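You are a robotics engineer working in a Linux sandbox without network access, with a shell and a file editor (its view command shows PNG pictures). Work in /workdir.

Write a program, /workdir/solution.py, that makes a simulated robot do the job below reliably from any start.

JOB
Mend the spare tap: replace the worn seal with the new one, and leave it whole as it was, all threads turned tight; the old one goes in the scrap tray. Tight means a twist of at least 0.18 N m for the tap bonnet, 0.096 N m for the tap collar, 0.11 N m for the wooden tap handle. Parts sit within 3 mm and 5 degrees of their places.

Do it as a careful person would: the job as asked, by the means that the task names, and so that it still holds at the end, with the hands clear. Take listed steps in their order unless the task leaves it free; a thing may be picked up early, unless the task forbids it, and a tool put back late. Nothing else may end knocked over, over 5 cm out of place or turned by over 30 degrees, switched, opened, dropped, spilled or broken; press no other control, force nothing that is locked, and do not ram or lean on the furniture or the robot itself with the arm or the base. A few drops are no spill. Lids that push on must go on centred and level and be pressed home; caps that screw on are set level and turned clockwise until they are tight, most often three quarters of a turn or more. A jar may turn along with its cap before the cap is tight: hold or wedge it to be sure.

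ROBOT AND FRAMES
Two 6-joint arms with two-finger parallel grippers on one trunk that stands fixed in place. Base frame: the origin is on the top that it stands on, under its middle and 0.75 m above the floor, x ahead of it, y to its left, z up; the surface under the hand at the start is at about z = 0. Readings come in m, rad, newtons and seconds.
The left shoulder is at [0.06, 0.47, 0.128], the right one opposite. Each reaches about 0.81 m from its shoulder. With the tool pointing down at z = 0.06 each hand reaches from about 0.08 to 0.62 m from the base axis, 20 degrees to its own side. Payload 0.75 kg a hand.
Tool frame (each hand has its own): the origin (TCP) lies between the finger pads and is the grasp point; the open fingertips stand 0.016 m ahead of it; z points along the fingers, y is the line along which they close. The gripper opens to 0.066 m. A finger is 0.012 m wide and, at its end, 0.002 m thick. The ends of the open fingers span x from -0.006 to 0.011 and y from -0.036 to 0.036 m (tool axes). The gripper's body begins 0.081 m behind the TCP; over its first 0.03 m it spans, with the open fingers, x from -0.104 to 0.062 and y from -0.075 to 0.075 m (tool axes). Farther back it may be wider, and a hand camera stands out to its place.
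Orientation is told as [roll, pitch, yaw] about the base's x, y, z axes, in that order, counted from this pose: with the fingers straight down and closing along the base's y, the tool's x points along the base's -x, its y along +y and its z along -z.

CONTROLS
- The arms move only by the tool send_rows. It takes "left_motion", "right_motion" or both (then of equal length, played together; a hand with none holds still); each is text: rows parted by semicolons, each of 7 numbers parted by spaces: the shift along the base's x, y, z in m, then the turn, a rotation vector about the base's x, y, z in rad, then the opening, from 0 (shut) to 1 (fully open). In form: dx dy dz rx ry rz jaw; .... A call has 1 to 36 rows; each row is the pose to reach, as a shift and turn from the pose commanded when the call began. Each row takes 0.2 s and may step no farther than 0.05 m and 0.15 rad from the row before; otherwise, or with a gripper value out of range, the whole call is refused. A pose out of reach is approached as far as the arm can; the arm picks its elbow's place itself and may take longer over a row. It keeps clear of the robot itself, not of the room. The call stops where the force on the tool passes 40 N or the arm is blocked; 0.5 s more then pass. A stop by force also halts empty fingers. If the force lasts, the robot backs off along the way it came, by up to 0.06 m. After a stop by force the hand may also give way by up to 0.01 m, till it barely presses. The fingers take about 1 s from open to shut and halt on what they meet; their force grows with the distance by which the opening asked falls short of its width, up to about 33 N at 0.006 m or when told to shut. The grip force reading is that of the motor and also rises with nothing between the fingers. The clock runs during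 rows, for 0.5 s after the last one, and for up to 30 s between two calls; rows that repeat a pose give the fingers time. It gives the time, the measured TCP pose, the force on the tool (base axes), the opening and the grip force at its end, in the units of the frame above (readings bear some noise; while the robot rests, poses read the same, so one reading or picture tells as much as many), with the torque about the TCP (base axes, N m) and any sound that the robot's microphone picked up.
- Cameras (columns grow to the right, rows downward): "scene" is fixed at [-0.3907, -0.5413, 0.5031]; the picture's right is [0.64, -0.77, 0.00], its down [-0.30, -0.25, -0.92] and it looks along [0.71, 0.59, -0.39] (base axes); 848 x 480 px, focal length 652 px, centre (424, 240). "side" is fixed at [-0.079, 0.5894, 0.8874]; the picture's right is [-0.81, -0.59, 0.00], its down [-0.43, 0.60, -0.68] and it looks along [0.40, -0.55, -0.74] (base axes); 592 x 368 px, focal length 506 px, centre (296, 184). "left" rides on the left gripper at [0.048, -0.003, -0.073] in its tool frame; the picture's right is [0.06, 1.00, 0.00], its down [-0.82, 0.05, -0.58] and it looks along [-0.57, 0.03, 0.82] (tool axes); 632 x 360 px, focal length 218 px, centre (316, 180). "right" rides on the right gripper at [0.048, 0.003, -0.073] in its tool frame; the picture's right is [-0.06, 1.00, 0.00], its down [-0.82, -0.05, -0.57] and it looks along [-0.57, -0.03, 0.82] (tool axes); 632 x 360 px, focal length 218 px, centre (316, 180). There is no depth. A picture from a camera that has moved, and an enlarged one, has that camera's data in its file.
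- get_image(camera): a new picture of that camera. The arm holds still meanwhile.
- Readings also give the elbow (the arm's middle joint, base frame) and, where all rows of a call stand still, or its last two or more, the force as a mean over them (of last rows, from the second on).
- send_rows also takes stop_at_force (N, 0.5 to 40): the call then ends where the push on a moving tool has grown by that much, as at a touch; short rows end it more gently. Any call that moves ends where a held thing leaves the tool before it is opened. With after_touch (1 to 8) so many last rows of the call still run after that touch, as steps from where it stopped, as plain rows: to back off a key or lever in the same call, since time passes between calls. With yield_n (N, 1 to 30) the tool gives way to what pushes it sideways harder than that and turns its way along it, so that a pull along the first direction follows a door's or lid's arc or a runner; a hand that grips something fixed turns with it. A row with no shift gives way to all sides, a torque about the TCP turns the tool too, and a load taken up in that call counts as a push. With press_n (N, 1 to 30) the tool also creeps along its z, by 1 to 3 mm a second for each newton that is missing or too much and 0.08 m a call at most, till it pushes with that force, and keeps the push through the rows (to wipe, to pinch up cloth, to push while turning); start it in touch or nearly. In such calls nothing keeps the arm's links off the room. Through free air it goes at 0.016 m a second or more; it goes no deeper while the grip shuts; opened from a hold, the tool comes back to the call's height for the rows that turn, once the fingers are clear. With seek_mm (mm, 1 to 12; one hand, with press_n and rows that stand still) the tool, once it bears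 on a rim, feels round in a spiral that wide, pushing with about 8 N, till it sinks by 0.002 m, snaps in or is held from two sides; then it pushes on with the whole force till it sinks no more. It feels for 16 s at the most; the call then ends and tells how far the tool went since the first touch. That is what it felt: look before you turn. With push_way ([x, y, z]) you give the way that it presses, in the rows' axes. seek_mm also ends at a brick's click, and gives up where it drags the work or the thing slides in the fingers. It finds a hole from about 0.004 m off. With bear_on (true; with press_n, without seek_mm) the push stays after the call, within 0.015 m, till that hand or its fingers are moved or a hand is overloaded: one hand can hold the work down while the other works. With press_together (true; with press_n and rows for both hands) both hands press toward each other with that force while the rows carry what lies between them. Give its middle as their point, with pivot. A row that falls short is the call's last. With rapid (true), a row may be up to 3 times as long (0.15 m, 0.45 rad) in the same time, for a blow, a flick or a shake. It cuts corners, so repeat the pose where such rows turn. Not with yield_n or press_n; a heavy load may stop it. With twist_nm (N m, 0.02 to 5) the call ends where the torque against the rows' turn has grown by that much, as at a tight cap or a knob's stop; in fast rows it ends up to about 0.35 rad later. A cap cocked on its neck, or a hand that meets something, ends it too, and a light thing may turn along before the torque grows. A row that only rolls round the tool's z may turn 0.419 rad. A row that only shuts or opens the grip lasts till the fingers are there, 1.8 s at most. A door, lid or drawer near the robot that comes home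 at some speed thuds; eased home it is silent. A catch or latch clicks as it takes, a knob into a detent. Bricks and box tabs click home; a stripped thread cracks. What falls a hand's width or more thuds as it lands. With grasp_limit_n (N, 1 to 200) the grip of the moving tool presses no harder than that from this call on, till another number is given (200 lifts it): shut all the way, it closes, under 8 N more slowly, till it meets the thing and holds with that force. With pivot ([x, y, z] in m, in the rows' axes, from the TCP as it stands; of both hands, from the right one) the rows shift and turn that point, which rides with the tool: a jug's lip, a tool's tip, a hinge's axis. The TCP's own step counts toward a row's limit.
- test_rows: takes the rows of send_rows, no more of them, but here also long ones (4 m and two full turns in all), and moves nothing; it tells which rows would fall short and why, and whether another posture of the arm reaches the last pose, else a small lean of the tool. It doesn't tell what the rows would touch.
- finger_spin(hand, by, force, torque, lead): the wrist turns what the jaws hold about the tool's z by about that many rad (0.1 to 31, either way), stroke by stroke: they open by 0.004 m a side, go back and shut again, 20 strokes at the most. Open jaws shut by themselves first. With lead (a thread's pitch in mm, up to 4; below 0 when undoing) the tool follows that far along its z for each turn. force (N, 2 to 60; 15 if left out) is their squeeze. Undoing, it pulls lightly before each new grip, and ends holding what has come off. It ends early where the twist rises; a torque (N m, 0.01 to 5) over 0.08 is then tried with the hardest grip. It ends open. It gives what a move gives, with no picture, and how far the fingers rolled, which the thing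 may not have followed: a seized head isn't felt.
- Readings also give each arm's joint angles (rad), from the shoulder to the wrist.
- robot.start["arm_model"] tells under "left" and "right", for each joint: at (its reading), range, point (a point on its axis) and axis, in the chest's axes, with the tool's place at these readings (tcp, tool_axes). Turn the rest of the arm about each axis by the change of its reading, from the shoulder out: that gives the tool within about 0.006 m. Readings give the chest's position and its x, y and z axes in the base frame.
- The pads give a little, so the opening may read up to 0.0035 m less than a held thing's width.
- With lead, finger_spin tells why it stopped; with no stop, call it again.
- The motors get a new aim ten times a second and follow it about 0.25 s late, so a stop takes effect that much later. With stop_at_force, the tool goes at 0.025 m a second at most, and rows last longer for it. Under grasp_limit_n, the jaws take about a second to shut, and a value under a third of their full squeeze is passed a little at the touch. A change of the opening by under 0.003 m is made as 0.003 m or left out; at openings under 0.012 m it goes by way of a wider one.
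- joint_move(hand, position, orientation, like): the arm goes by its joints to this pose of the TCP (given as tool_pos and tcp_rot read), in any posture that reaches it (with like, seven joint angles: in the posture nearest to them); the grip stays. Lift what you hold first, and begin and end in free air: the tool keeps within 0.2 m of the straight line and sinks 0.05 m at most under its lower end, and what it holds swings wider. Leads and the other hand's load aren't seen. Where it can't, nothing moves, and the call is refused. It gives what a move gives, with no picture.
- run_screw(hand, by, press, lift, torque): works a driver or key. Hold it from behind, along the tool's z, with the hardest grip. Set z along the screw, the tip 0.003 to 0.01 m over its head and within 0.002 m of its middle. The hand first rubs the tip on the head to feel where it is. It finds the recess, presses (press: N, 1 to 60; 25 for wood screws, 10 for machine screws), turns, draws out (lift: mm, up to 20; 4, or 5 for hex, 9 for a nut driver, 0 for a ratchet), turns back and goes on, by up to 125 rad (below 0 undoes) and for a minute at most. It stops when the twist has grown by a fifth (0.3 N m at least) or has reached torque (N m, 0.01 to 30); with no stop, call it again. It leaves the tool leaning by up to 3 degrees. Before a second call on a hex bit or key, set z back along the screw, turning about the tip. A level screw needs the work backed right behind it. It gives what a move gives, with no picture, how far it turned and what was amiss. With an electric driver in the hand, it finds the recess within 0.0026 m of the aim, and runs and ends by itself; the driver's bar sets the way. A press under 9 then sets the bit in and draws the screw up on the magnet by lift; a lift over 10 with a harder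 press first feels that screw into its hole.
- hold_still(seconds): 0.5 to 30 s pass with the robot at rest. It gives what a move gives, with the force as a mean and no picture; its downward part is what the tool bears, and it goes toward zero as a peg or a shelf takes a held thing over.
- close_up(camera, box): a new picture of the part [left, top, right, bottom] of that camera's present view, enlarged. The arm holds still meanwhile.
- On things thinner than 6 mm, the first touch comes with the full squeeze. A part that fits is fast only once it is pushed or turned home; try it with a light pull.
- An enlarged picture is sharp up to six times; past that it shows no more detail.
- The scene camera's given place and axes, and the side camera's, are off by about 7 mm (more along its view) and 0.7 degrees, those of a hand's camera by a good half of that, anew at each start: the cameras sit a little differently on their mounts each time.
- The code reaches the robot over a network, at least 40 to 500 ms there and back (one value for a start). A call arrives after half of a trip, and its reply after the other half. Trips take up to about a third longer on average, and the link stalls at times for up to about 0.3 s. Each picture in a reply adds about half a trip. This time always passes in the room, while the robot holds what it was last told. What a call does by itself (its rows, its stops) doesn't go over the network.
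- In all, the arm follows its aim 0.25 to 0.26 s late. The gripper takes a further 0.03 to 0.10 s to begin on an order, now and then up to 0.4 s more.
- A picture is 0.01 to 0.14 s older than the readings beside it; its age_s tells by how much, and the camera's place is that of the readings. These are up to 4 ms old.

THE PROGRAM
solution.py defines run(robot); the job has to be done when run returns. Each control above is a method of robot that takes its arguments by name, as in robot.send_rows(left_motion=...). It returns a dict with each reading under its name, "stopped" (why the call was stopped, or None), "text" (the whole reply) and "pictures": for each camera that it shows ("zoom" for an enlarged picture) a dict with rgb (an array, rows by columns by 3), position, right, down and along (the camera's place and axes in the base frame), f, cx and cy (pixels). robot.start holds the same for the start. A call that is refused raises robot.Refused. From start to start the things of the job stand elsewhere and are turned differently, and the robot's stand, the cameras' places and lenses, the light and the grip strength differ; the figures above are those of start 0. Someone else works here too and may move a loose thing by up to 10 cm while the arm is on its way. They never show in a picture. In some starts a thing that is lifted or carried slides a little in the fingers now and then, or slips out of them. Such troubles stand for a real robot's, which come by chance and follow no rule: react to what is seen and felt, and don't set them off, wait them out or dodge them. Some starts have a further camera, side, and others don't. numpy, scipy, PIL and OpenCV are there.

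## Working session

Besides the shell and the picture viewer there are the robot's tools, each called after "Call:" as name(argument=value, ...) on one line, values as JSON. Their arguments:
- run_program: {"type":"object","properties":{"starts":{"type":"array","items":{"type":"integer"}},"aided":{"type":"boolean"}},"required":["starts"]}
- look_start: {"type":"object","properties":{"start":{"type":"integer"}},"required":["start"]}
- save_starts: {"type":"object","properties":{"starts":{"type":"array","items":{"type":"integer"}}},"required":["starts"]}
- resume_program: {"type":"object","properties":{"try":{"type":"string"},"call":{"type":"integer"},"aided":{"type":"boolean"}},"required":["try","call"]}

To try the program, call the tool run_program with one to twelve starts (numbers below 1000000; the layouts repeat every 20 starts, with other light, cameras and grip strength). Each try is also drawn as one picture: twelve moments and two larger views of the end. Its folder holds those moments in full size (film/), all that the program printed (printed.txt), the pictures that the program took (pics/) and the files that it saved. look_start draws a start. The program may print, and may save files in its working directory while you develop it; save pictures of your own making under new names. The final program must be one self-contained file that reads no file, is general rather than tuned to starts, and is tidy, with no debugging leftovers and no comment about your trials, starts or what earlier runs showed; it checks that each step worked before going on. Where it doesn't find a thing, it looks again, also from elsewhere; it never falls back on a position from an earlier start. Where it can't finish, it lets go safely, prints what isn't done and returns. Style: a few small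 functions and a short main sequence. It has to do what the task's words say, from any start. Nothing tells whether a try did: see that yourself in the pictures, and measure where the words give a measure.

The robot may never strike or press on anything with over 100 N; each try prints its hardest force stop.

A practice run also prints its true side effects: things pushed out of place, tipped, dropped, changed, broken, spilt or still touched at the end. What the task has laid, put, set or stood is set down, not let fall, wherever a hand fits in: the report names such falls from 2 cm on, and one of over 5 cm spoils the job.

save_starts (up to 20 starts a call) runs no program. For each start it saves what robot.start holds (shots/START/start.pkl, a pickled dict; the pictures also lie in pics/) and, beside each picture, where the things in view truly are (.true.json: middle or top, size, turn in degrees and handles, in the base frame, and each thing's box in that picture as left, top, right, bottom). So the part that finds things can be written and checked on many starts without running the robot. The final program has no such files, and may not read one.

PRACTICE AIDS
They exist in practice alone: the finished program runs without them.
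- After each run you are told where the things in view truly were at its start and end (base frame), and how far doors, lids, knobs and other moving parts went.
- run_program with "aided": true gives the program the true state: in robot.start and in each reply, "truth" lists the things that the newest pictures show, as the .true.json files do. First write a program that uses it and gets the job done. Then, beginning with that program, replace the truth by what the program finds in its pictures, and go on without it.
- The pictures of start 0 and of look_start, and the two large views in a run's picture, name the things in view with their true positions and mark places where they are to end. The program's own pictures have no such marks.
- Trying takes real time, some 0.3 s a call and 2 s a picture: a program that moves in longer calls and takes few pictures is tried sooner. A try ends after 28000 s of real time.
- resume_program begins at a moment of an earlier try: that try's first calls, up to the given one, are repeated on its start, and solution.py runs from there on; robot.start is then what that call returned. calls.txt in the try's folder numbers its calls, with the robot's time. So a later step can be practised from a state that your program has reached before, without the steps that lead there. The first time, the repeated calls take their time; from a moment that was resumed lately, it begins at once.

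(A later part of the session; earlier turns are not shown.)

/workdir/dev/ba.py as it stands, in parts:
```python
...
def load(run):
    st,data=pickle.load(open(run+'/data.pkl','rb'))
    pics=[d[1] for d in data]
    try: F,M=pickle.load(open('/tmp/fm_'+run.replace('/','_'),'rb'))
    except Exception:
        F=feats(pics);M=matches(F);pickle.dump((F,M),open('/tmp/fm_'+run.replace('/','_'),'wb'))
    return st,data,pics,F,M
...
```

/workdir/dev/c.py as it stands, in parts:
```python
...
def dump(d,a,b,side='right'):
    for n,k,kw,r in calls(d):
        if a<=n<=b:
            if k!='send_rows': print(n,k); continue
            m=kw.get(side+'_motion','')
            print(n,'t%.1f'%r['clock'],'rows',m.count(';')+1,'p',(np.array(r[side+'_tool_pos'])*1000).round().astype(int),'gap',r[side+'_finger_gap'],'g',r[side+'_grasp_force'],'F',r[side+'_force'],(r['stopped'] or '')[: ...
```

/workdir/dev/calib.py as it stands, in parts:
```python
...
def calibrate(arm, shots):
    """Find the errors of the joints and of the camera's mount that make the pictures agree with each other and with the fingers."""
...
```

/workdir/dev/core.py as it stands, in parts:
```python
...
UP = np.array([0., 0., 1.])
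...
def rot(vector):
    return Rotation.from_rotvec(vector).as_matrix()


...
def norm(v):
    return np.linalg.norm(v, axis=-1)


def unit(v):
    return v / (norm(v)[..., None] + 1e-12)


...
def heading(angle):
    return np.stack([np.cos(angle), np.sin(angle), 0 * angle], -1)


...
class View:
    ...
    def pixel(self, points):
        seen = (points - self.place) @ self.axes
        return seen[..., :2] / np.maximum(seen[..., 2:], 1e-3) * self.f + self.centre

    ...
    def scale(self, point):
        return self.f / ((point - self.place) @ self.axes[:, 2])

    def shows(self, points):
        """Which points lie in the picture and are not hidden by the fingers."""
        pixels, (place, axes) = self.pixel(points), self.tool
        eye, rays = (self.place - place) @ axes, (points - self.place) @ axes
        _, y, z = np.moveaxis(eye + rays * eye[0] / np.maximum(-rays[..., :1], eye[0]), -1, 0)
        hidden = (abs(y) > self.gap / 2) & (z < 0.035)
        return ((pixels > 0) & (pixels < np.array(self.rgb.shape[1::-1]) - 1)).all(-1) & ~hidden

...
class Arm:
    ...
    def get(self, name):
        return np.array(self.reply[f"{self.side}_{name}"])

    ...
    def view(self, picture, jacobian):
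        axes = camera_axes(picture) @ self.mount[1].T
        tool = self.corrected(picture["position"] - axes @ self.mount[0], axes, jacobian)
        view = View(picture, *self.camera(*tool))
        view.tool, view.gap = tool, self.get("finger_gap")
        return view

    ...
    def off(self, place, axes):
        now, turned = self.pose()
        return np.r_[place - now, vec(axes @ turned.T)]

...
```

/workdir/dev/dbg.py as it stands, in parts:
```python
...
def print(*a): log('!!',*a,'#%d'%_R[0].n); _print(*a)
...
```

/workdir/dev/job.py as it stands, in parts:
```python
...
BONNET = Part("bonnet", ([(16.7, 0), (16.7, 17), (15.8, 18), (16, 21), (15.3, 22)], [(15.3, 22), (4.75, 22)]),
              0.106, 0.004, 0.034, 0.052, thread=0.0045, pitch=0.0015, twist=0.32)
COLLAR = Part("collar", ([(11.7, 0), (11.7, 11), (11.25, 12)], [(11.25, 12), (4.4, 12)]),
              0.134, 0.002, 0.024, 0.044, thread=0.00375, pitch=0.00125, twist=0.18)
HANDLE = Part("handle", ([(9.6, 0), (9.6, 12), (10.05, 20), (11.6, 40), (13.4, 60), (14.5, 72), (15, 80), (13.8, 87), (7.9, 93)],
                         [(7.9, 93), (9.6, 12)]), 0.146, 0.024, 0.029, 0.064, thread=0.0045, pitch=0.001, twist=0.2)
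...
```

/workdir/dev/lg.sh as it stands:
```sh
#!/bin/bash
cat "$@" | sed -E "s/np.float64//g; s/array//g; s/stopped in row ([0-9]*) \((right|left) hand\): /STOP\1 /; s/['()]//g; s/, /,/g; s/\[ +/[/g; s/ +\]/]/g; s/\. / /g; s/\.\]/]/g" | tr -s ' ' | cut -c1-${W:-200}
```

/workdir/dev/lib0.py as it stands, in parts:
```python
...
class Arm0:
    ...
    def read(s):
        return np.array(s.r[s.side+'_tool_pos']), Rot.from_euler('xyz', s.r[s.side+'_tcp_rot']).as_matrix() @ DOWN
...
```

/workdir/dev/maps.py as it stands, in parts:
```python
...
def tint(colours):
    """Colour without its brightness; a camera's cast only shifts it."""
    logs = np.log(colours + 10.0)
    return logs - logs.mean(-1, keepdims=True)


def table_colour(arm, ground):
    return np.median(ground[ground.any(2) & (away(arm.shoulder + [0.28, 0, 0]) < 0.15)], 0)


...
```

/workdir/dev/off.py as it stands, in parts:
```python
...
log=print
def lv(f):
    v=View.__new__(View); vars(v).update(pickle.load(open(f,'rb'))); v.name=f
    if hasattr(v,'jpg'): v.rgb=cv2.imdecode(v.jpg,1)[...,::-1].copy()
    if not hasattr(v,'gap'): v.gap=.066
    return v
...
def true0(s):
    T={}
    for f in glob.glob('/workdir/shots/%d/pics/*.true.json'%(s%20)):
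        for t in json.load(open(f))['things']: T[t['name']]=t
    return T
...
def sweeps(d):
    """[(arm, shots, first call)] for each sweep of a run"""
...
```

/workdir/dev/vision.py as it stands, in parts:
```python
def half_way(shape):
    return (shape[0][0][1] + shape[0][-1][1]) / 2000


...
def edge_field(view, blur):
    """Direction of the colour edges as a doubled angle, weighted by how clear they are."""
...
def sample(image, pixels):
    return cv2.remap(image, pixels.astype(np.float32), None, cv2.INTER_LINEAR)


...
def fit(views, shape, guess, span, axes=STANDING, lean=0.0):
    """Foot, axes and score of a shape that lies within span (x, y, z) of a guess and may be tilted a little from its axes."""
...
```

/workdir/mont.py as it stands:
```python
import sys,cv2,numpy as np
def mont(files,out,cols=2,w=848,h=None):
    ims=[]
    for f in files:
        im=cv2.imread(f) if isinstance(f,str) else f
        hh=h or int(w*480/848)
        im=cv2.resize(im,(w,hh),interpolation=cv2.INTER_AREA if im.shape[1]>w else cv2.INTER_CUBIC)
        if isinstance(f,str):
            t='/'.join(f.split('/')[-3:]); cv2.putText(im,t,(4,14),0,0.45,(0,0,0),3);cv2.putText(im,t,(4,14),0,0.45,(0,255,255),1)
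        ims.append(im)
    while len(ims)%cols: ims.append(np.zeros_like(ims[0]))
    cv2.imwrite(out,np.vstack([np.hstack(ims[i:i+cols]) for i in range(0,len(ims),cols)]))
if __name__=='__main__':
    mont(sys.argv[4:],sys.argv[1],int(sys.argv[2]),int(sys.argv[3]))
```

View /tmp/m.jpg

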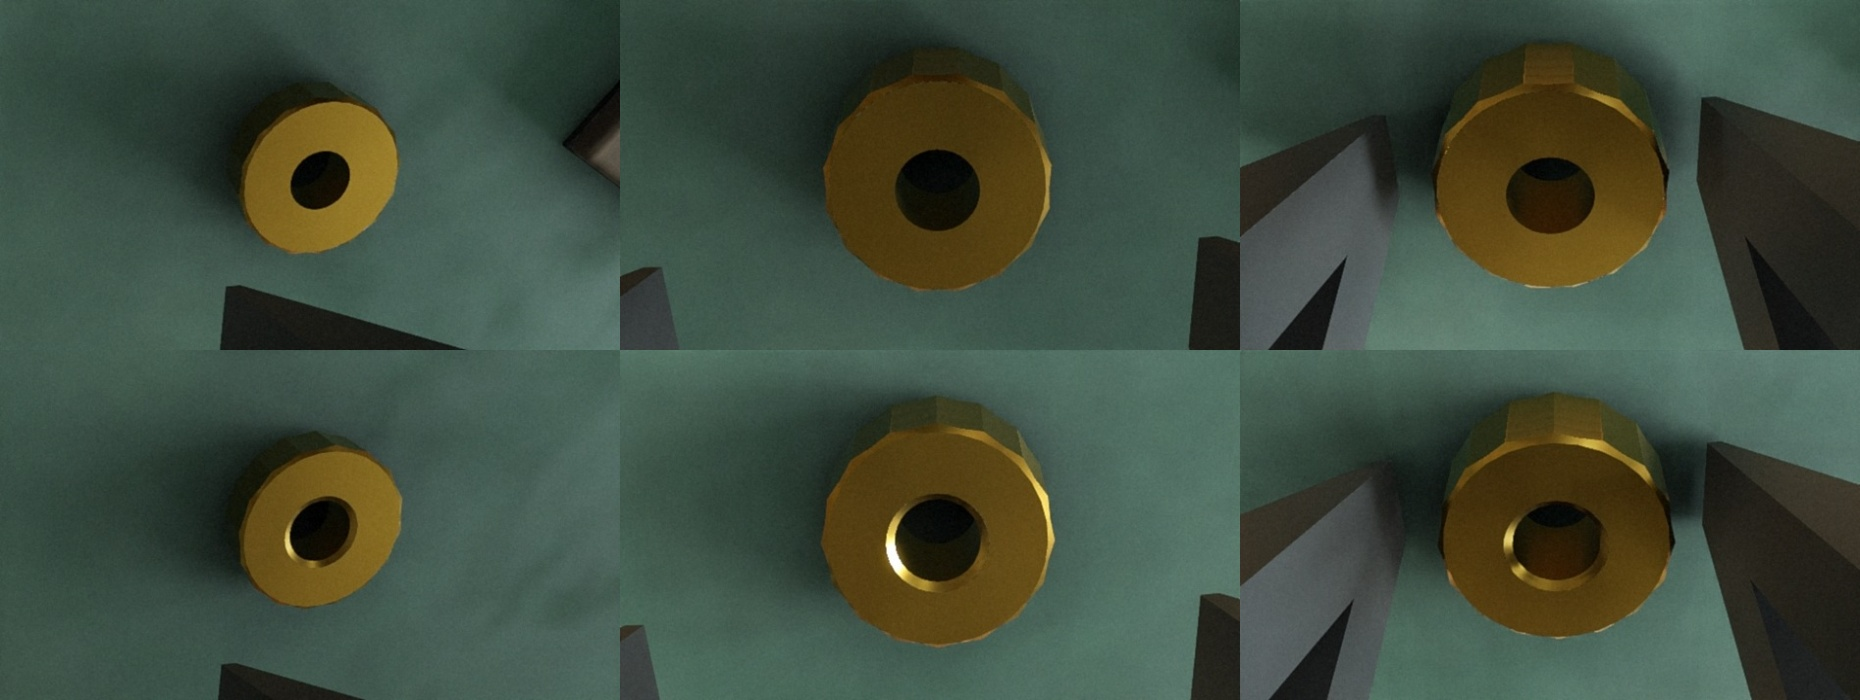

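```bash
cd /workdir; for s in 114 115; do echo "#### $s"; grep -B9 -E "^!!" runs/027_start$s/log.txt | W=125 dev/lg.sh; done; echo; echo "### 113"; grep -B14 -E "^!!" runs/027_start113/log.txt | grep -E "fit|grip|!!" | W=125 dev/lg.sh;  grep -E "^   stock" runs/027_start113/log.txt; echo "### 117"; grep -B3 -E "^!! washer" runs/027_start117/log.txt | W=155 dev/lg.sh
```

```text
#### 114
 travel<approach<pick #584 p [325.9 -22.2 215.9] t [0.4 0.8] gap 51.4 F [-3.2 -5.7 -2.2] T 0.02 q6 -2.48 
 roll<travel<approach #585 p [326.9 -19.3 212.1] t [0.1 1.4] gap 51.4 F [1.4 3 1] T -0.03 q6 -0.01 
 travel<approach<pick #586 p [189.5 -253.9 214] t [0.3 0.8] gap 51.4 F [1.7 2.5 0.5] T -0.02 q6 -0.02 
 travel<approach<pick #587 p [281.6 -589.4 202.3] t [-0.5 -0.1] gap 51.4 F [-1.9 0.7 -1.4] T 0.02 q6 -0.07 
 travel<approach<pick #588 p [242.3 -560.2 208.6] t [0.5 -0.5] gap 51.4 F [0.4 -1 1.8] T 0.01 q6 -0.25 
 travel<approach<pick #589 p [236.8 -554.9 77.9] t [0.1 -0] gap 51.4 F [0.4 -0.3 1.2] T 0.01 q6 -0.26 
 fit v080 approach [246.3 -502.7 5.4] d [0.9 8.6 5.5] s 0.57 tool [1.6 52.8 72.1] 
 approach<pick<pick #592 p [250.4 -505.1 66.1] t [0.4 0.4] gap 51.4 F [0.9 -0.5 2.1] T 0.05 q6 -0.01 
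 fit v082 approach [252.3 -500.4 5.8] d [6 2.3 0.4] s 0.02 tool [-0.7 4.2 60.2] 
!! bonnet: not seen where it should be #593
#### 115
 fit v054 find_tap [179.5 -23.6 123.6] d [-0.9 2.8 3.5] s 0.51 tool [-3.9 0.7 240.5] 
 stock [worn seal] [0.1804 -0.0265 0.0082] [0.308 0.156 0.004]
 grip<approach<pick #401 p [228.8 150.3 297.7] t [-13.1 -35.4] gap 42.0 F [-1.5 1.3 -2.4] T -0.01 q6 -0.40 
 travel<approach<pick #402 p [228 -20.9 210.2] t [1.9 -9.4] gap 42.0 F [-2.1 4.9 -2] T -0.02 q6 -0.07 
 travel<approach<pick #403 p [227.6 -20.6 210.1] t [2.3 -8.7] gap 42.0 F [0.3 -0.2 1.3] T 0.01 q6 -0.07 
 fit v055 approach [182.7 -28.8 7.1] d [2.3 -2.3 -1.1] s 0.57 tool [34.2 -46.4 200.1] 
 fit v056 approach [183 -29.2 119.4] d [0.3 -0.4 0.4] s 0.47 tool [16 -45.8 89.2] 
 approach<pick<pick #407 p [180.4 -32.6 189] t [1.7 -7.9] gap 42.0 F [0.2 -3.3 1.2] T -0.05 q6 0.01 
 fit v058 approach [182.6 -30.7 117.7] d [-0.4 -1.5 -1.7] s 0.26 tool [11.2 1.9 70.3] 
!! worn seal: not seen where it should be #408
--
 slide<approach<pick #593 p [243.3 -432.7 42.5] t [-0 0.2] gap 42.6 F [1.3 -0.2 1.2] T 0.03 q6 0.00 
 slide<approach<pick #594 p [242.5 -432.5 37.4] t [0.2 -0.3] gap 42.6 F [0.1 1 1.2] T 0.0 q6 0.02 
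 slide<approach<pick #595 p [243 -432.4 30.6] t [0 -0.3] gap 42.6 F [0.1 0.3 2.2] T 0.03 q6 0.02 
 slide<approach<pick #596 p [242.7 -433.6 25.1] t [-0 -0.1] gap 42.6 F [0.5 0.9 1.9] T 0.0 q6 0.01 
 slide<approach<pick #597 p [243.1 -434.5 21.4] t [0.1 0.1] gap 42.6 F [0.7 0.2 1.7] T 0.01 q6 0.00 
 grip<clasp<pick #598 p [242.8 -434.3 20.9] t [-0.1 0] gap 32.5 F [0.2 -0.5 1.2] T 0.02 q6 0.00 
 settle<centre<clasp #599 p [243.7 -434.1 20.5] t [0.3 0.2] gap 32.5 F [0.7 -0.7 1.4] T 0.06 q6 0.00 
 settle<centre<clasp #600 p [243.2 -433.1 19.7] t [0.4 0.2] gap 32.5 F [2.6 -0.7 0.7] T 0.04 q6 0.00 
 fit v085 centre [239.5 -429.1 1.2] d [-0 5 0] s 0.09 tool [3.2 4.6 18.4] 
!! washer: not seen where it should be #601

### 113
 fit v042 approach [170.3 -89.6 118.4] d [1.1 0.1 -2.9] s 0.61 tool [6.1 -43 86.8] 
 fit v044 approach [170 -89.9 119.5] d [-0.4 -0.4 1.1] s 0.59 tool [6.5 -1.7 70.4] 
 grip<clasp<pick #306 p [171.1 -88 140.3] t [0.1 0.4] gap 32.7 F [-0.1 1.2 1.8] T 0.02 q6 0.01 
 fit v045 centre [169.8 -90.3 119.5] d [-0.2 -0.4 0] s 0.45 tool [4.2 0.2 19.3] 
 grip<clasp<pick #312 p [171.2 -86.1 138.7] t [0.1 0] gap 21.0 F [-1 -1.3 0.2] T 0.03 q6 0.03 
!! washer: the held thing left the tool #314
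   stock ['worn seal', 'washer', 'bonnet', 'collar', 'handle'] [ 0.1704 -0.0889  0.0003] None
   stock ['worn seal', 'washer'] [ 0.17   -0.0894 -0.0014] None
   stock ['worn seal'] [ 0.1584 -0.088   0.0006] [0.254 0.17  0.004]
### 117
 grip<clasp<pick #665 p [284.1 -543.7 22.1] t [-0.1 0.1] gap 32.0 F [0.9 0.7 1.2] T 0.0 q6 -0.05 
 settle<centre<clasp #666 p [284.4 -543.9 20.6] t [0.2 -0.1] gap 32.0 F [1.5 0.1 0.5] T -0.01 q6 -0.04 
 fit v097 centre [279.4 -546.9 2] d [-1.5 -4.4 0] s 0.07 tool [3.7 -4.5 18.5] 
!! washer: not seen where it should be #667
--
 slide<approach<pick #768 p [201.2 -532.3 63.7] t [-1.2 -0.2] gap 41.9 F [0.6 0.5 0.7] T 0.03 q6 -1.07 right hand out of reach,approached as far as the arm
 slide<approach<pick #769 p [201.2 -532.3 63.7] t [-1.2 -0.2] gap 41.9 F [-0.4 -0.7 -0.1] T 0.01 q6 -1.07 right hand out of reach,approached as far as the 
 slide<approach<pick #770 p [201.2 -532.3 63.7] t [-1.2 -0.2] gap 41.9 F [0.1 -0.2 -0.6] T 0.02 q6 -1.07 right hand out of reach,approached as far as the a
!! washer: something is in the way #770
--
 slide<approach<pick #872 p [149.9 -533.1 104.1] t [-1.5 0.3] gap 41.9 F [-0.2 -0.6 -0.2] T 0.01 q6 0.75 right hand out of reach,approached as far as the a
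 slide<approach<pick #873 p [149.9 -533.1 104.1] t [-1.5 0.3] gap 41.9 F [-0.4 0.4 0.2] T 0.01 q6 0.75 right hand out of reach,approached as far as the arm
 slide<approach<pick #874 p [149.9 -533.1 104.1] t [-1.5 0.3] gap 41.9 F [-0.4 -0.2 0.2] T -0.01 q6 0.75 right hand out of reach,approached as far as the a
!! washer: something is in the way #874
--
 slide<approach<pick #976 p [202.7 -522.2 63.7] t [-0.5 0.1] gap 41.9 F [0.2 -0.4 -0.9] T 0.05 q6 -1.62 right hand out of reach,approached as far as the ar
 slide<approach<pick #977 p [202.6 -522.2 63.7] t [-0.5 0.1] gap 41.9 F [1.1 -0.2 0.4] T 0.0 q6 -1.62 right hand out of reach,approached as far as the arm 
 slide<approach<pick #978 p [202.6 -522.3 63.7] t [-0.5 0.1] gap 41.9 F [0.3 -0.5 -0.3] T -0.01 q6 -1.62 right hand out of reach,approached as far as the a
!! washer: something is in the way #978
```

```bash
cd /workdir; cat > /tmp/zs.py <<'E'
import re,glob,numpy as np
seat=dict(handle=146,collar=134,bonnet=106,washer=118,seal=112)
num=r'\[\s*(-?[\d.]+)\s+(-?[\d.]+)\s+(-?[\d.]+)\s*\]'
pull=[]
for d in sorted(glob.glob('/workdir/runs/02[67]_start*')):
    L=open(d+'/log.txt').read().split('\n'); step=None; Z={}; G={}; prev=None; done=set(); lastfit=None
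    for i,l in enumerate(L):
        if l.startswith('== '): step=l.split()[1]
        if 'fit v' in l and ' approach ' in l and step not in done: Z[step]=float(re.search(num,l).group(3))
        if l.startswith(' . grip<clasp'):
            gap=float(re.search(r'gap ([\d.]+)',l).group(1))
            if gap<22 and step not in G and ('washer' in step or 'seal' in step): G[step]=(gap,round(float(re.search(num,l).group(3))-16-Z[step],1))
            done.add(step)
        if l.startswith(' . '):
            z=float(re.search(num,l).group(3))
            if 'comes_away' in l.split()[1][:11]: pull.append((l.split()[1].split('<')[1],step,round(z-prev,1)))
            prev=z
    print(d[-12:],' '.join('%5.1f'%(Z.get('park_'+k,np.nan)-seat[k]) for k in('handle','collar','bonnet','washer')),'| table',' '.join('%5.1f'%Z.get('mount_'+k,np.nan) for k in('seal','washer','bonnet','collar','handle')),list(G.values()))
for w in('unscrew','screw_on'):
    for p in('handle','collar','bonnet'): print(w,p,sorted(z for a,s,z in pull if a==w and p in s))
E
python3 /tmp/zs.py
```

```text
026_start100  -3.3  -2.4   nan   nan | table   nan   nan   nan   nan   nan []
026_start101  -1.3  -1.5  -1.7  -0.5 | table  22.9  -0.7  -2.0  -1.3  -2.6 [(21.1, 2.0), (21.8, 1.2), (21.4, 2.0), (21.1, 2.2)]
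026_start102   1.3   2.4   2.3   2.8 | table   nan   nan   nan   nan   nan [(21.5, 1.7), (20.8, 2.2)]
026_start103  -0.9   nan   nan   nan | table   nan   nan   nan   nan   nan []
026_start104  -3.5  -2.5  -2.7  -1.2 | table  22.6   0.2  -0.3  -1.1  -0.7 [(21.8, 1.1), (21.6, 2.8), (21.1, 1.3), (20.9, 2.0)]
026_start105   1.1   1.2   1.8   2.0 | table  25.2   1.2   1.6   0.9   1.4 [(21.2, 2.7), (21.4, 2.5), (21.4, 2.2), (21.2, 3.5)]
026_start106  -1.7  -1.0  -0.6   0.4 | table  24.0   0.7  -0.6   0.1   1.2 [(21.4, 3.2), (21.8, 2.2), (21.1, 1.5), (21.4, 1.9)]
026_start107  -4.1  -3.6  -4.5  -4.0 | table  22.5  -2.7  -2.2  -1.8  -3.2 [(21.7, 2.0), (21.5, 1.4), (21.7, 1.5), (21.7, 2.2)]
026_start108   1.0   1.2   0.9   2.5 | table  25.7   2.3   2.6   1.6   3.9 [(21.1, 2.6), (21.1, 0.3), (21.1, 1.5), (21.1, 1.6)]
026_start109  -0.6  -0.3  -1.0   1.1 | table   nan   nan   nan   nan   nan [(21.0, 3.0)]
026_start110   4.6   4.8   5.7   6.1 | table   nan   nan   nan   nan   nan [(7.5, 2.1)]
026_start111  -0.1   0.2   0.0   1.6 | table  24.8   0.0  -0.2  -0.4  -1.4 [(21.4, 1.5), (21.8, 1.3), (21.4, 2.0), (21.4, 2.7)]
027_start100  -1.5   0.2  -0.6   0.7 | table  23.5  -0.6  -1.7  -1.8  -1.7 [(21.4, 1.9), (21.8, 2.9), (21.6, 1.9), (21.3, 1.8)]
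027_start102  -0.2   1.2   0.1   1.8 | table  24.4   1.8   0.2   0.5   0.0 [(21.6, 2.8), (21.1, 2.6), (21.5, 2.8), (21.6, 2.0)]
027_start103  -0.3   0.2   0.0   1.2 | table  24.5   1.9   0.0   1.0   nan [(21.0, 1.3), (21.0, 3.2), (21.7, 1.7), (21.0, 2.1)]
027_start109  -1.2  -0.8  -1.5  -0.9 | table  23.4   0.2  -1.4   0.0  -2.4 [(21.0, 1.7), (21.3, 3.7), (21.3, 1.5), (21.0, 2.6)]
027_start110   0.8   0.8   0.8   1.9 | table  24.4  -1.0  -1.0  -0.1  -1.5 [(21.0, 1.3), (21.7, 2.4), (21.7, 2.4), (21.0, 2.0)]
027_start112  -0.4   0.6  -0.5  -0.2 | table  24.7   1.9   1.0   1.7   3.3 [(21.1, 2.2), (21.3, 2.1), (21.8, 2.3), (21.1, 1.5)]
027_start113  -1.4  -0.7  -0.1   1.5 | table  23.6  -0.8  -1.5  -1.4  -2.3 [(21.0, 3.2), (21.9, 1.7), (21.0, 2.5), (21.0, 2.4)]
027_start114   0.3   1.2   0.4   0.9 | table  25.3   1.4   1.0   0.7   1.2 [(21.7, 2.6), (21.5, 3.9), (21.6, 2.5), (21.6, 2.6)]
027_start115   0.2   1.1   0.9   1.6 | table  25.8   1.2  -0.5  -0.3  -0.8 [(21.1, 0.8), (21.3, 3.9), (21.7, 2.9), (21.7, 2.9)]
027_start116   0.7   1.6   1.6   1.8 | table  25.6   nan   nan   nan   nan [(21.8, 1.7), (21.4, 4.1), (20.7, 2.1)]
027_start117  -1.6  -1.1  -1.3  -0.4 | table  24.7   2.0  -0.2   1.1   0.8 [(21.5, 2.6), (21.5, 2.8), (21.1, 2.4), (21.8, 2.8)]
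027_start118   1.7   3.5   2.6   4.1 | table  26.4   3.7   1.8   2.9   5.2 [(21.8, 0.3), (21.1, 1.1), (21.3, 2.0), (21.1, 2.6)]
unscrew handle [10.8, 12.7, 12.7, 12.7, 13.5, 13.9, 13.9, 14.0, 14.1, 14.3, 14.3, 14.5, 14.8, 15.0, 15.0, 15.1, 15.1, 15.2, 15.2, 15.7, 16.6, 16.8, 17.8, 17.9]
unscrew collar [0.1, 0.1, 0.1, 0.1, 0.1, 0.1, 0.1, 0.1, 0.1, 0.2, 0.3, 6.6, 7.5, 7.8, 8.2, 8.2, 9.0, 9.9, 10.2, 11.9, 11.9, 12.0, 12.1, 12.1, 12.2, 12.5, 13.4, 13.8, 14.3, 14.6, 14.9, 15.8, 16.0, 18.1, 22.2]
unscrew bonnet [0.0, 0.1, 0.1, 0.1, 0.2, 0.4, 3.0, 3.2, 3.4, 3.4, 4.0, 4.5, 4.7, 4.7, 4.9, 5.1, 5.9, 6.0, 6.1, 6.3, 6.4, 6.6, 6.9, 7.3, 7.4, 7.6, 8.1, 8.1, 8.2, 8.4, 8.8, 10.1, 13.5]
screw_on handle [-0.1, 0.0, 0.0, 0.0, 0.0, 0.0, 0.0, 0.0, 0.1, 0.1, 0.1, 0.1, 0.1, 0.1, 0.1, 0.2, 0.4]
screw_on collar [0.0, 0.0, 0.0, 0.0, 0.0, 0.0, 0.0, 0.1, 0.1, 0.1, 0.1, 0.1, 0.1, 0.1, 0.1, 0.1, 0.1, 2.9]
screw_on bonnet [-0.1, 0.0, 0.0, 0.0, 0.0, 0.0, 0.0, 0.0, 0.0, 0.0, 0.1, 0.1, 0.1, 0.1, 0.1, 0.1, 0.1, 0.2]
```

```bash
cd /workdir; cat > /tmp/e.py <<'E'
import pickle
def run(robot):
    def p(r,k=''): print(k,r['right_tool_pos'],r['right_force'],r['stopped'],[l for l in r['text'].split('\n') if not l.startswith(('left_','right_','chest','clock'))],[(t['name'],t['centre']) for t in r.get('truth',[]) if any(w in t['name'] for w in('bonnet','stand','washer','new seal'))])
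    p(robot.start)
    r=robot.test_rows(right_motion="0 0 0.05 0 0 0 0; 0.03 -0.38 0.05 0 0 -1.2 0; 0.03 -0.38 -0.12 0 0 -1.2 0")
    print(r.keys(), r['text'])
    r=robot.test_rows(right_motion="0 0 0.05 0 0 0 0; 0.13 -0.38 0.05 0 0 -1.2 0; 0.13 -0.38 -0.12 0 0 -1.2 0")
    print(r['text'])
    r=robot.send_rows(right_motion="0 0 0 0 0 0 0;0 0 0 0 0 0 0",press_n=5,seek_mm=2); p(r,'seek')
    r=robot.get_image(camera='right'); print([(t['name'],t['centre']) for t in r.get('truth',[]) if any(w in t['name'] for w in('bonnet','stand','washer','new seal'))])
E
cp /tmp/e.py solution.py
```

```text
(no output)
```

Call:
resume_program(try="027_start103", call=706, aided=true)

```text
start 103: the program ran to its end; ended at 945 s after 4 calls; force stops 0; side effects: tap bonnet is still touched; picture: runs/029_start103/film.png
truly, at the start (base frame, m): spare tap stand middle [0.187, -0.081, 0.076], turned -109.0 degrees; new seal middle [0.182, -0.358, 0.027], turned -108.0 degrees; tap bonnet middle [0.187, -0.081, 0.117], turned -109.0 degrees; tap collar middle [0.187, -0.081, 0.14], turned -109.0 degrees; wooden tap handle middle [0.187, -0.081, 0.193], turned -109.0 degrees; tap scrap top [0.211, 0.135, 0.004], turned -69.0 degrees; spare tap leaflet middle [0.497, -0.053, 0.133], turned -91.0 degrees; scrap tray middle [0.211, 0.135, 0.013], turned -69.0 degrees; seal board middle [0.182, -0.358, 0.017], turned -108.0 degrees
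truly, at the end (base frame, m): spare tap stand middle [0.187, -0.081, 0.076], turned -109.0 degrees; new seal middle [0.186, -0.081, 0.115], turned 52.0 degrees; tap bonnet middle [0.187, -0.081, 0.121], turned -35.0 degrees; tap collar middle [0.232, -0.507, 0.006], turned 94.0 degrees; wooden tap handle middle [0.489, -0.47, 0.047], turned -79.0 degrees; worn seal middle [0.211, 0.135, 0.007], turned -98.0 degrees; tap scrap top [0.211, 0.135, 0.004], turned -69.0 degrees; scrap tray middle [0.211, 0.135, 0.013], turned -69.0 degrees; seal board middle [0.182, -0.358, 0.017], turned -108.0 degrees; spare tap leaflet middle [0.497, -0.053, 0.133], turned -91.0 degrees
 [0.1836, -0.0842, 0.1369] [0.8, 2.0, 12.2] None ["right joints allow a turn about the tool's z of: [5.411, -0.524]"] [('spare tap stand', [0.187, -0.081, 0.076]), ('new seal', [0.187, -0.08, 0.115]), ('tap bonnet', [0.186, -0.082, 0.129])]
dict_keys(['stopped', 'text', 'right hand would fall short', 'truth', 'pictures']) right hand would fall short: row 3 (row 3: the arm would meet the robot's body; short by 0.029 m and 0.0 rad; no clear posture reaches the last pose from here; it does with the tool turned by [-0.209, 0.14, 0.0] rad about the base axes)
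every row is in reach
seek [0.1842, -0.083, 0.1295] [-0.2, 0.1, 3.1] stopped in row 2 (right hand): it sank and bears again, or is held from two sides; the commanded pose is now the measured one ["right joints allow a turn about the tool's z of: [5.585, -0.524]", 'the right tool went since the first touch: [0.0006, 0.0012, -0.0073]', 'stopped in row 2 (right hand): it sank and bears again, or is held from two sides; the commanded pose is now the measured one'] [('spare tap stand', [0.187, -0.081, 0.076]), ('new seal', [0.186, -0.081, 0.115]), ('tap bonnet', [0.187, -0.081, 0.121])]
[('spare tap stand', [0.187, -0.081, 0.076]), ('new seal', [0.186, -0.081, 0.115]), ('tap bonnet', [0.187, -0.081, 0.121])]
```

```bash
cd /workdir; cat > /tmp/sm.py <<'E'
exec(open('/workdir/dev/off.py').read())
import os
if not os.path.exists('/tmp/sw116.pkl'):
    arm,shots,n,gap=sweeps('/workdir/runs/027_start116')[2]
    calibrate(arm,shots); views=[arm.view(*s) for s in shots]; pickle.dump([vars(v) for v in views],open('/tmp/sw116.pkl','wb'))
views=[]
for d in pickle.load(open('/tmp/sw116.pkl','rb')):
    v=View.__new__(View); vars(v).update(d); views.append(v)
tap=np.array([.2448,-.0864,.0007]); R=rot(np.radians(-63+90)*UP)
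W=[[(-75,-80,11),(-75,80,11),(75,80,11),(75,-80,11),(-75,-80,11)],[(56,-38,11),(56,-22,100),(56,-14,108),(56,14,108),(56,22,100),(56,38,11),(56,-38,11)],[(68,-38,11),(68,-22,100),(68,22,100),(68,38,11)],[(80,0,85),(-32,0,85),(-44,0,55)],[(0,0,85),(0,0,152)]]
ims=[]
for v in views:
    c=v.pixel(tap+.06*UP)
    if not v.shows(tap+.06*UP) or c[1]<50: continue
    k=4; im=cv2.resize(np.clip(255*(v.rgb[...,::-1]/255)**.7,0,255).astype(np.uint8),None,fx=k,fy=k,interpolation=cv2.INTER_CUBIC)
    for w in W:
        P=(v.pixel(tap+np.array(w)@R.T/1000)+.5)*k-.5; cv2.polylines(im,[P.round().astype(np.int32)],False,(255,0,255),1)
    ims.append(cv2.getRectSubPix(im,(640,640),tuple(map(float,c*k))))
print(len(ims)); cv2.imwrite('/tmp/m.jpg',np.vstack([np.hstack(ims[:3]),np.hstack(ims[3:6])]))
E
python3 /tmp/sm.py
```

```text
8
```

View /tmp/m.jpg

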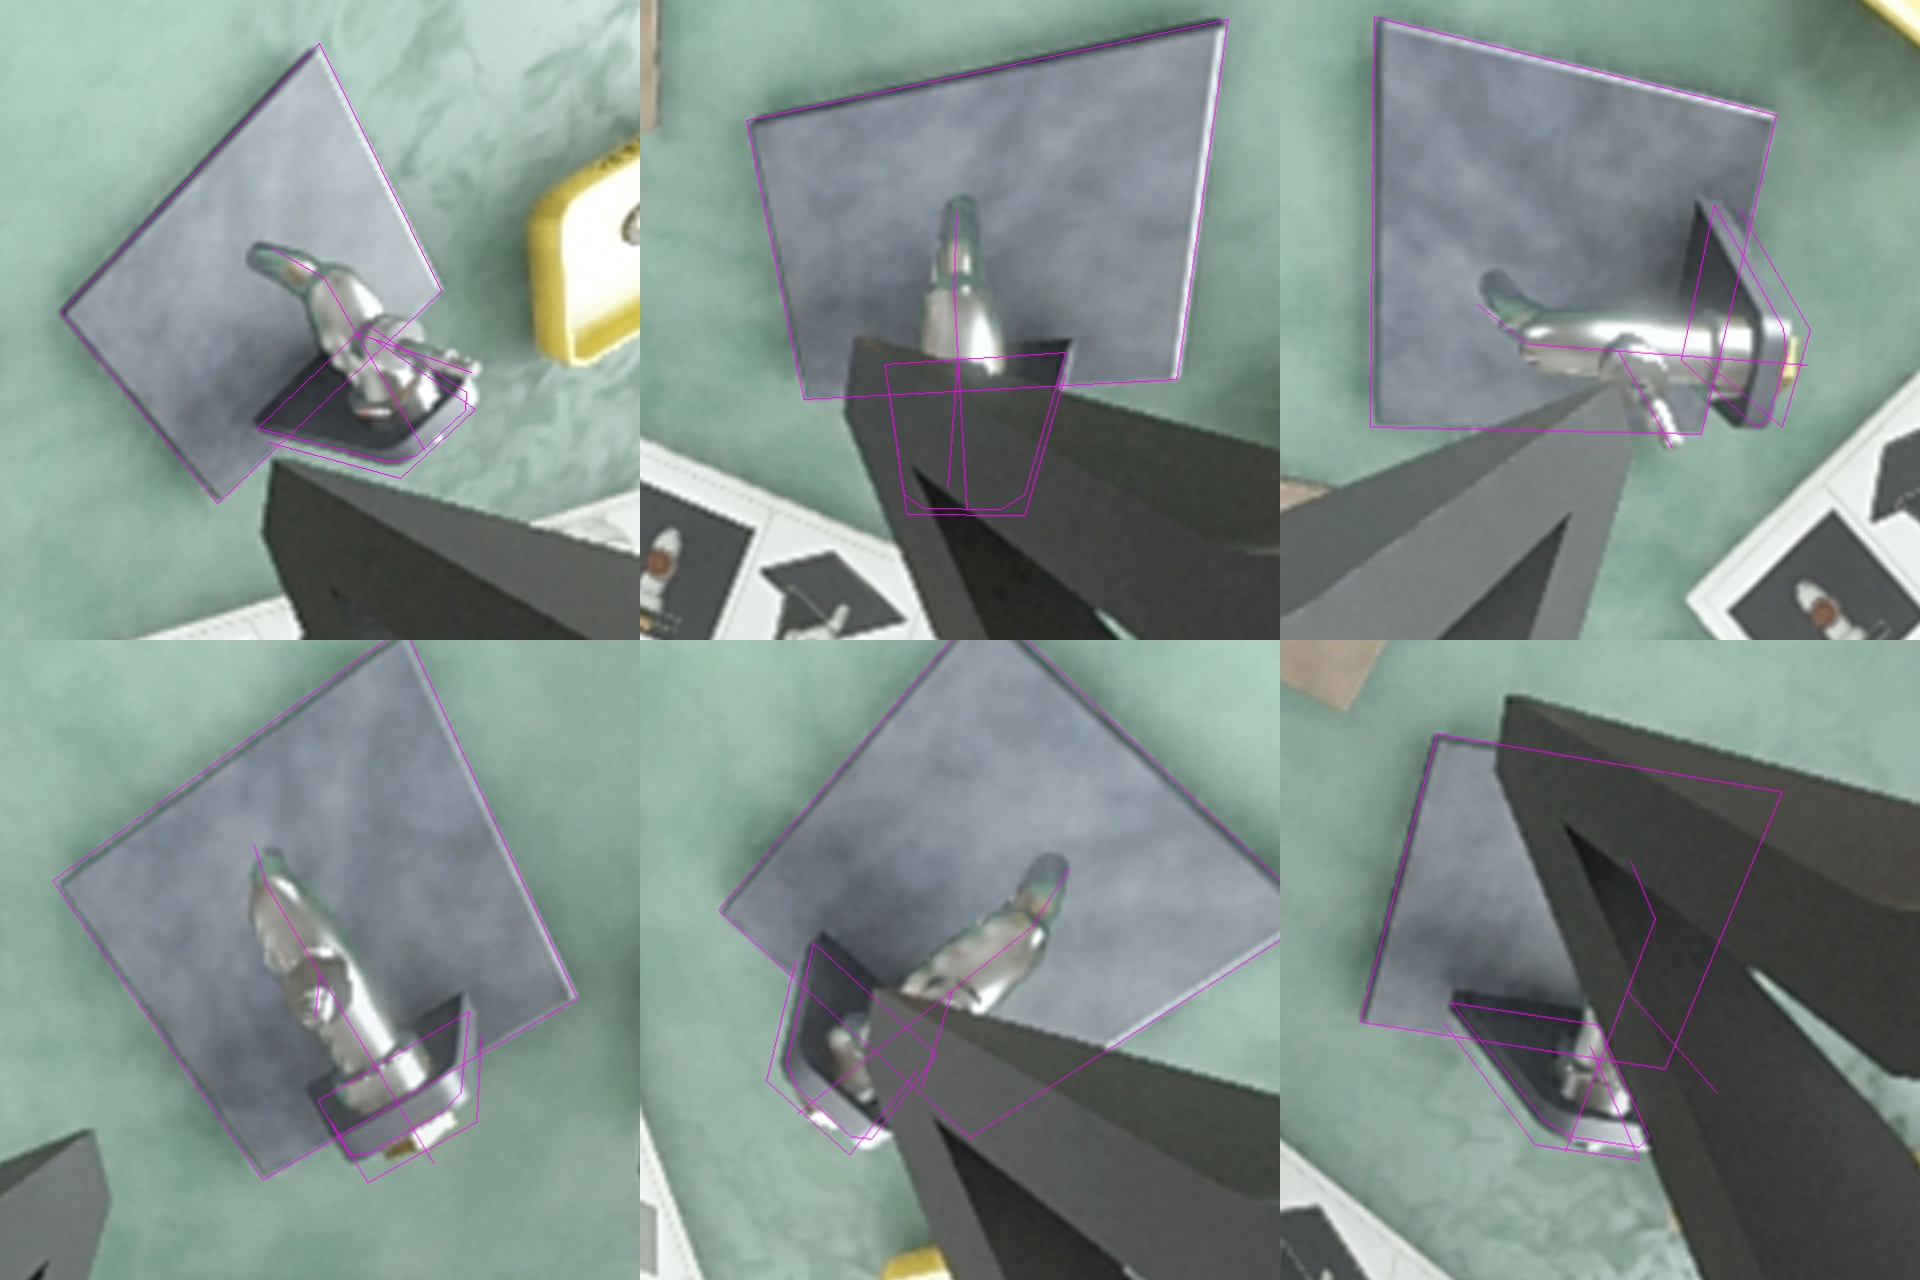

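```bash
cd /workdir; cp dev/job.py dev/old/job_v3.py; cat >> dev/vision.py <<'E'


def wire(corners):
    """Points (m) along the line through some corners (mm)."""
    corners = np.array(corners) / 1000
    return np.concatenate([np.linspace(a, b, int(norm(b - a) / 0.004) + 1, endpoint=False) for a, b in zip(corners, corners[1:])])


def wire_match(view, field, points):
    """How well the line through some points lies on the edges."""
    pixels = view.pixel(points)
    u, v = unit(np.gradient(pixels, axis=0)).T
    return ((sample(field, pixels[None])[0] * np.c_[v * v - u * u, -2 * u * v]).sum(1) * view.shows(points)).mean()
E
cat > /tmp/det.py <<'E'
exec(open('/workdir/dev/off.py').read())
import re
from multiprocessing import Pool
EDGES=wire([(50,40,11),(75,40,11),(75,80,11),(-75,80,11),(-75,-80,11),(75,-80,11),(75,-40,11),(50,-40,11),(50,-23,100),(50,0,112),(50,23,100),(50,40,11),(50,-40,11)])
def one(d):
    s=int(d.split('start')[1]); out=[]
    taps=[np.array([float(x) for x in re.search(r'\] \[([^\]]*)\]',l).group(1).split()]) for l in open(d+'/log.txt') if l.startswith('   stock')]
    seen=set()
    for (arm,shots,n,gap),tap in zip(sweeps(d),taps):
        if arm.side in seen: continue
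        seen.add(arm.side); calibrate(arm,shots); views=[arm.view(*x) for x in shots]; t=time.time()
        fields=[edge_field(v,1.5) for v in views]; yaws=np.arange(0,2*np.pi,.05)
        sc=np.array([sum(wire_match(v,f,tap+EDGES@rot(y*UP).T) for v,f in zip(views,fields)) for y in yaws])
        b=yaws[sc.argmax()]; other=sc[abs(np.angle(np.exp(1j*(yaws-b))))>.5].max()
        out.append('%s err %.0f %.2f/%.2f %.1fs'%(arm.side,(np.degrees(b)-90-true0(s)['spare tap stand']['yaw']+180)%360-180,sc.max(),other,time.time()-t))
    return d[-3:],out
with Pool(6) as p:
    for r in p.map(one,sorted(glob.glob('/workdir/runs/027_start*'))): print(r)
E
OMP_NUM_THREADS=1 python3 /tmp/det.py; cat > /tmp/det2.py <<'E'
exec(open('/workdir/dev/off.py').read())
class A: shoulder=np.array([.06,-.47,.128])
for d in sorted(glob.glob('/workdir/runs/027_start*')):
    g=cv2.imread(sorted(glob.glob(d+'/map*_right.png'))[0])[...,::-1]; table=table_colour(A,g); o=[]
    for part in (COLLAR,HANDLE,BONNET):
        r=[]
        for f in sorted(glob.glob(d+'/v???_mount_%s.pkl'%part.name)):
            v=lv(f)
            if v.score<.55 or v.fit[2]>.005 or v.shape!=part.shape or v.fit_axes[2,2]<.9 or not v.who.startswith(('approach','stance')): continue
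            h=half_way(part.shape); circ=heading(np.linspace(0,2*np.pi,60))
            c=sample(v.rgb,v.pixel(v.fit+h*UP+.009*circ)[None])[0]
            t='%.2f'%np.median((tint(c)-tint(table))@[1,0,-1])
            if part is COLLAR:
                fl=edge_field(v,max(.9,.0002*v.scale(v.fit)))
                t+='/'+v.who[0]+'%.2f'%max(wire_match(v,fl,v.fit+2*h*UP+r_*circ) for r_ in(.0053,.0055))
            r.append(t)
        o.append(part.name[0]+': '+' '.join(r[:(20 if part is COLLAR else 1)]))
    print(d[-3:],' | '.join(o))
E
python3 /tmp/det2.py
```

```text
('100', ['right err -3 3.15/2.44 1.7s', 'left err -0 2.11/1.81 1.3s'])
('102', ['right err -1 3.90/3.10 1.7s', 'left err -1 3.94/1.97 1.3s'])
('103', ['right err -0 2.93/2.35 1.4s', 'left err -0 2.10/1.70 1.6s'])
('109', ['right err -1 2.73/2.40 1.5s', 'left err -1 2.55/1.58 0.9s'])
('110', ['right err -2 3.97/2.31 1.1s', 'left err 1 2.46/1.89 0.9s'])
('112', ['right err 2 3.46/2.69 0.7s', 'left err -1 1.78/1.35 1.4s'])
('113', ['right err -0 2.70/1.80 1.4s', 'left err 2 1.50/1.36 1.3s'])
('114', ['right err -1 3.43/2.71 1.4s', 'left err 2 4.39/2.61 1.9s'])
('115', ['right err -3 2.08/1.52 0.5s', 'left err 3 1.63/1.52 0.4s'])
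('116', ['right err -1 3.66/2.54 1.2s', 'left err 2 2.15/1.47 1.2s'])
('117', ['right err -177 2.40/2.24 1.9s', 'left err 0 2.32/1.63 0.5s'])
('118', ['right err 2 3.93/2.67 1.3s', 'left err -1 2.52/1.97 0.4s'])
100 c: 1.37/a0.04 1.38/a0.07 1.38/a0.06 | h: 0.87 | b: 0.24
102 c: 1.46/a0.09 1.46/a0.04 1.43/a0.02 | h: 0.83 | b: 0.26
103 c: 1.40/a0.06 1.46/s0.34 1.40/s0.27 1.33/a0.07 1.33/a0.03 1.37/a0.01 1.45/s0.34 1.43/s0.32 1.47/a0.03 1.44/a0.07 1.44/a0.06 1.46/s0.33 1.39/s0.39 1.33/a0.07 1.35/a0.05 1.40/a0.08 1.41/s0.71 1.41/s0.69 1.36/a0.77 1.36/a0.75 | h:  | b: 0.14
109 c: 1.42/a0.14 1.41/a0.06 1.43/a0.04 | h: 0.79 | b: 0.21
110 c: 1.38/a0.05 1.37/a0.03 1.39/a0.05 | h: 0.76 | b: 0.21
112 c: 1.40/a0.05 1.40/a0.06 1.41/a0.04 | h: 0.84 | b: 0.16
113 c: 1.31/a0.10 1.32/a0.09 1.32/a0.07 | h: 0.79 | b: 0.24
114 c: 1.41/a0.06 1.41/a0.07 1.40/a0.03 | h: 0.88 | b: 0.15
115 c: 1.45/a0.09 1.45/a0.10 1.43/a0.08 | h: 0.90 | b: 0.21
116 c:  | h:  | b: 
117 c: 1.43/a0.07 1.43/a0.15 1.42/a0.00 | h: 0.84 | b: 0.20
118 c: 1.38/a0.08 1.37/a0.06 1.39/a0.02 | h:  | b: 0.22
```

```bash
cd /workdir; cat > /tmp/det.py <<'E'
exec(open('/workdir/dev/off.py').read())
import re,os
from multiprocessing import Pool
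V={'a':[(50,40,11),(75,40,11),(75,80,11),(-75,80,11),(-75,-80,11),(75,-80,11),(75,-40,11),(50,-40,11),(50,-23,100),(50,0,112),(50,23,100),(50,40,11),(50,-40,11)],
'b':[(50,-40,11),(50,-23,100),(50,-12,110),(50,12,110),(50,23,100),(50,40,11),(50,-40,11)],
'c':[(50,-40,11),(50,-23,100),(50,-12,110),(50,12,110),(50,23,100),(50,40,11),(50,-40,11),(61,-40,11),(61,-23,100),(61,-12,110),(61,12,110),(61,23,100),(61,40,11)],
'd':[(45,-12,85),(-30,-11,85),(-42,-6,52),(-42,6,52),(-30,11,85),(45,12,85)],
}
V['e']=V['d']+[(50,23,100),(50,40,11),(50,-40,11),(50,-23,100)]
V['f']=V['d']+[(50,23,100),(50,40,11),(75,40,11),(75,80,11),(-75,80,11),(-75,-80,11),(75,-80,11),(75,-40,11),(50,-40,11),(50,-23,100)]
def one(d):
    s=int(d.split('start')[1]); out=[]; f='/tmp/sv_%s.pkl'%d.split('/')[-1]
    if not os.path.exists(f):
        taps=[np.array([float(x) for x in re.search(r'\] \[([^\]]*)\]',l).group(1).split()]) for l in open(d+'/log.txt') if l.startswith('   stock')]
        seen=set(); D=[]
        for (arm,shots,n,gap),tap in zip(sweeps(d),taps):
            if arm.side in seen: continue
            seen.add(arm.side); calibrate(arm,shots); D.append((tap,[vars(arm.view(*x)) for x in shots]))
        pickle.dump(D,open(f,'wb'))
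    for tap,vs in pickle.load(open(f,'rb')):
        views=[]
        for x in vs: v=View.__new__(View); vars(v).update(x); views.append(v)
        fields=[edge_field(v,1.1) for v in views]; yaws=np.arange(0,2*np.pi,.05); o=[]
        ok=abs((np.degrees(yaws)-90-true0(s)['spare tap stand']['yaw']+180)%360-180)<15
        for k in V:
            W=wire(V[k]); sc=np.array([sum(wire_match(v,f,tap+W@rot(y*UP).T) for v,f in zip(views,fields)) for y in yaws])
            o.append(sc[ok].max()-sc[~ok].max())
        out.append(o)
    return out
with Pool(6) as p:
    R=np.array(p.map(one,sorted(glob.glob('/workdir/runs/027_start*'))))
print(list(V)); print(np.sort(R[:,0],0)[:4].round(2)); print(np.sort(R[:,1],0)[:4].round(2))
E
OMP_NUM_THREADS=1 python3 /tmp/det.py
```

```text
['a', 'b', 'c', 'd', 'e', 'f']
[[-0.24 -0.21 -0.   -0.06  0.22 -0.27]
 [ 0.25 -0.09  0.26  0.21  0.47  0.15]
 [ 0.46 -0.01  0.27  0.25  0.49  0.31]
 [ 0.47  0.33  0.3   0.26  0.59  0.45]]
[[ 0.06 -0.05  0.18 -0.26  0.03 -0.21]
 [ 0.12 -0.03  0.22 -0.02  0.08  0.15]
 [ 0.29  0.12  0.36 -0.01  0.15  0.18]
 [ 0.34  0.17  0.36  0.04  0.26  0.19]]
```

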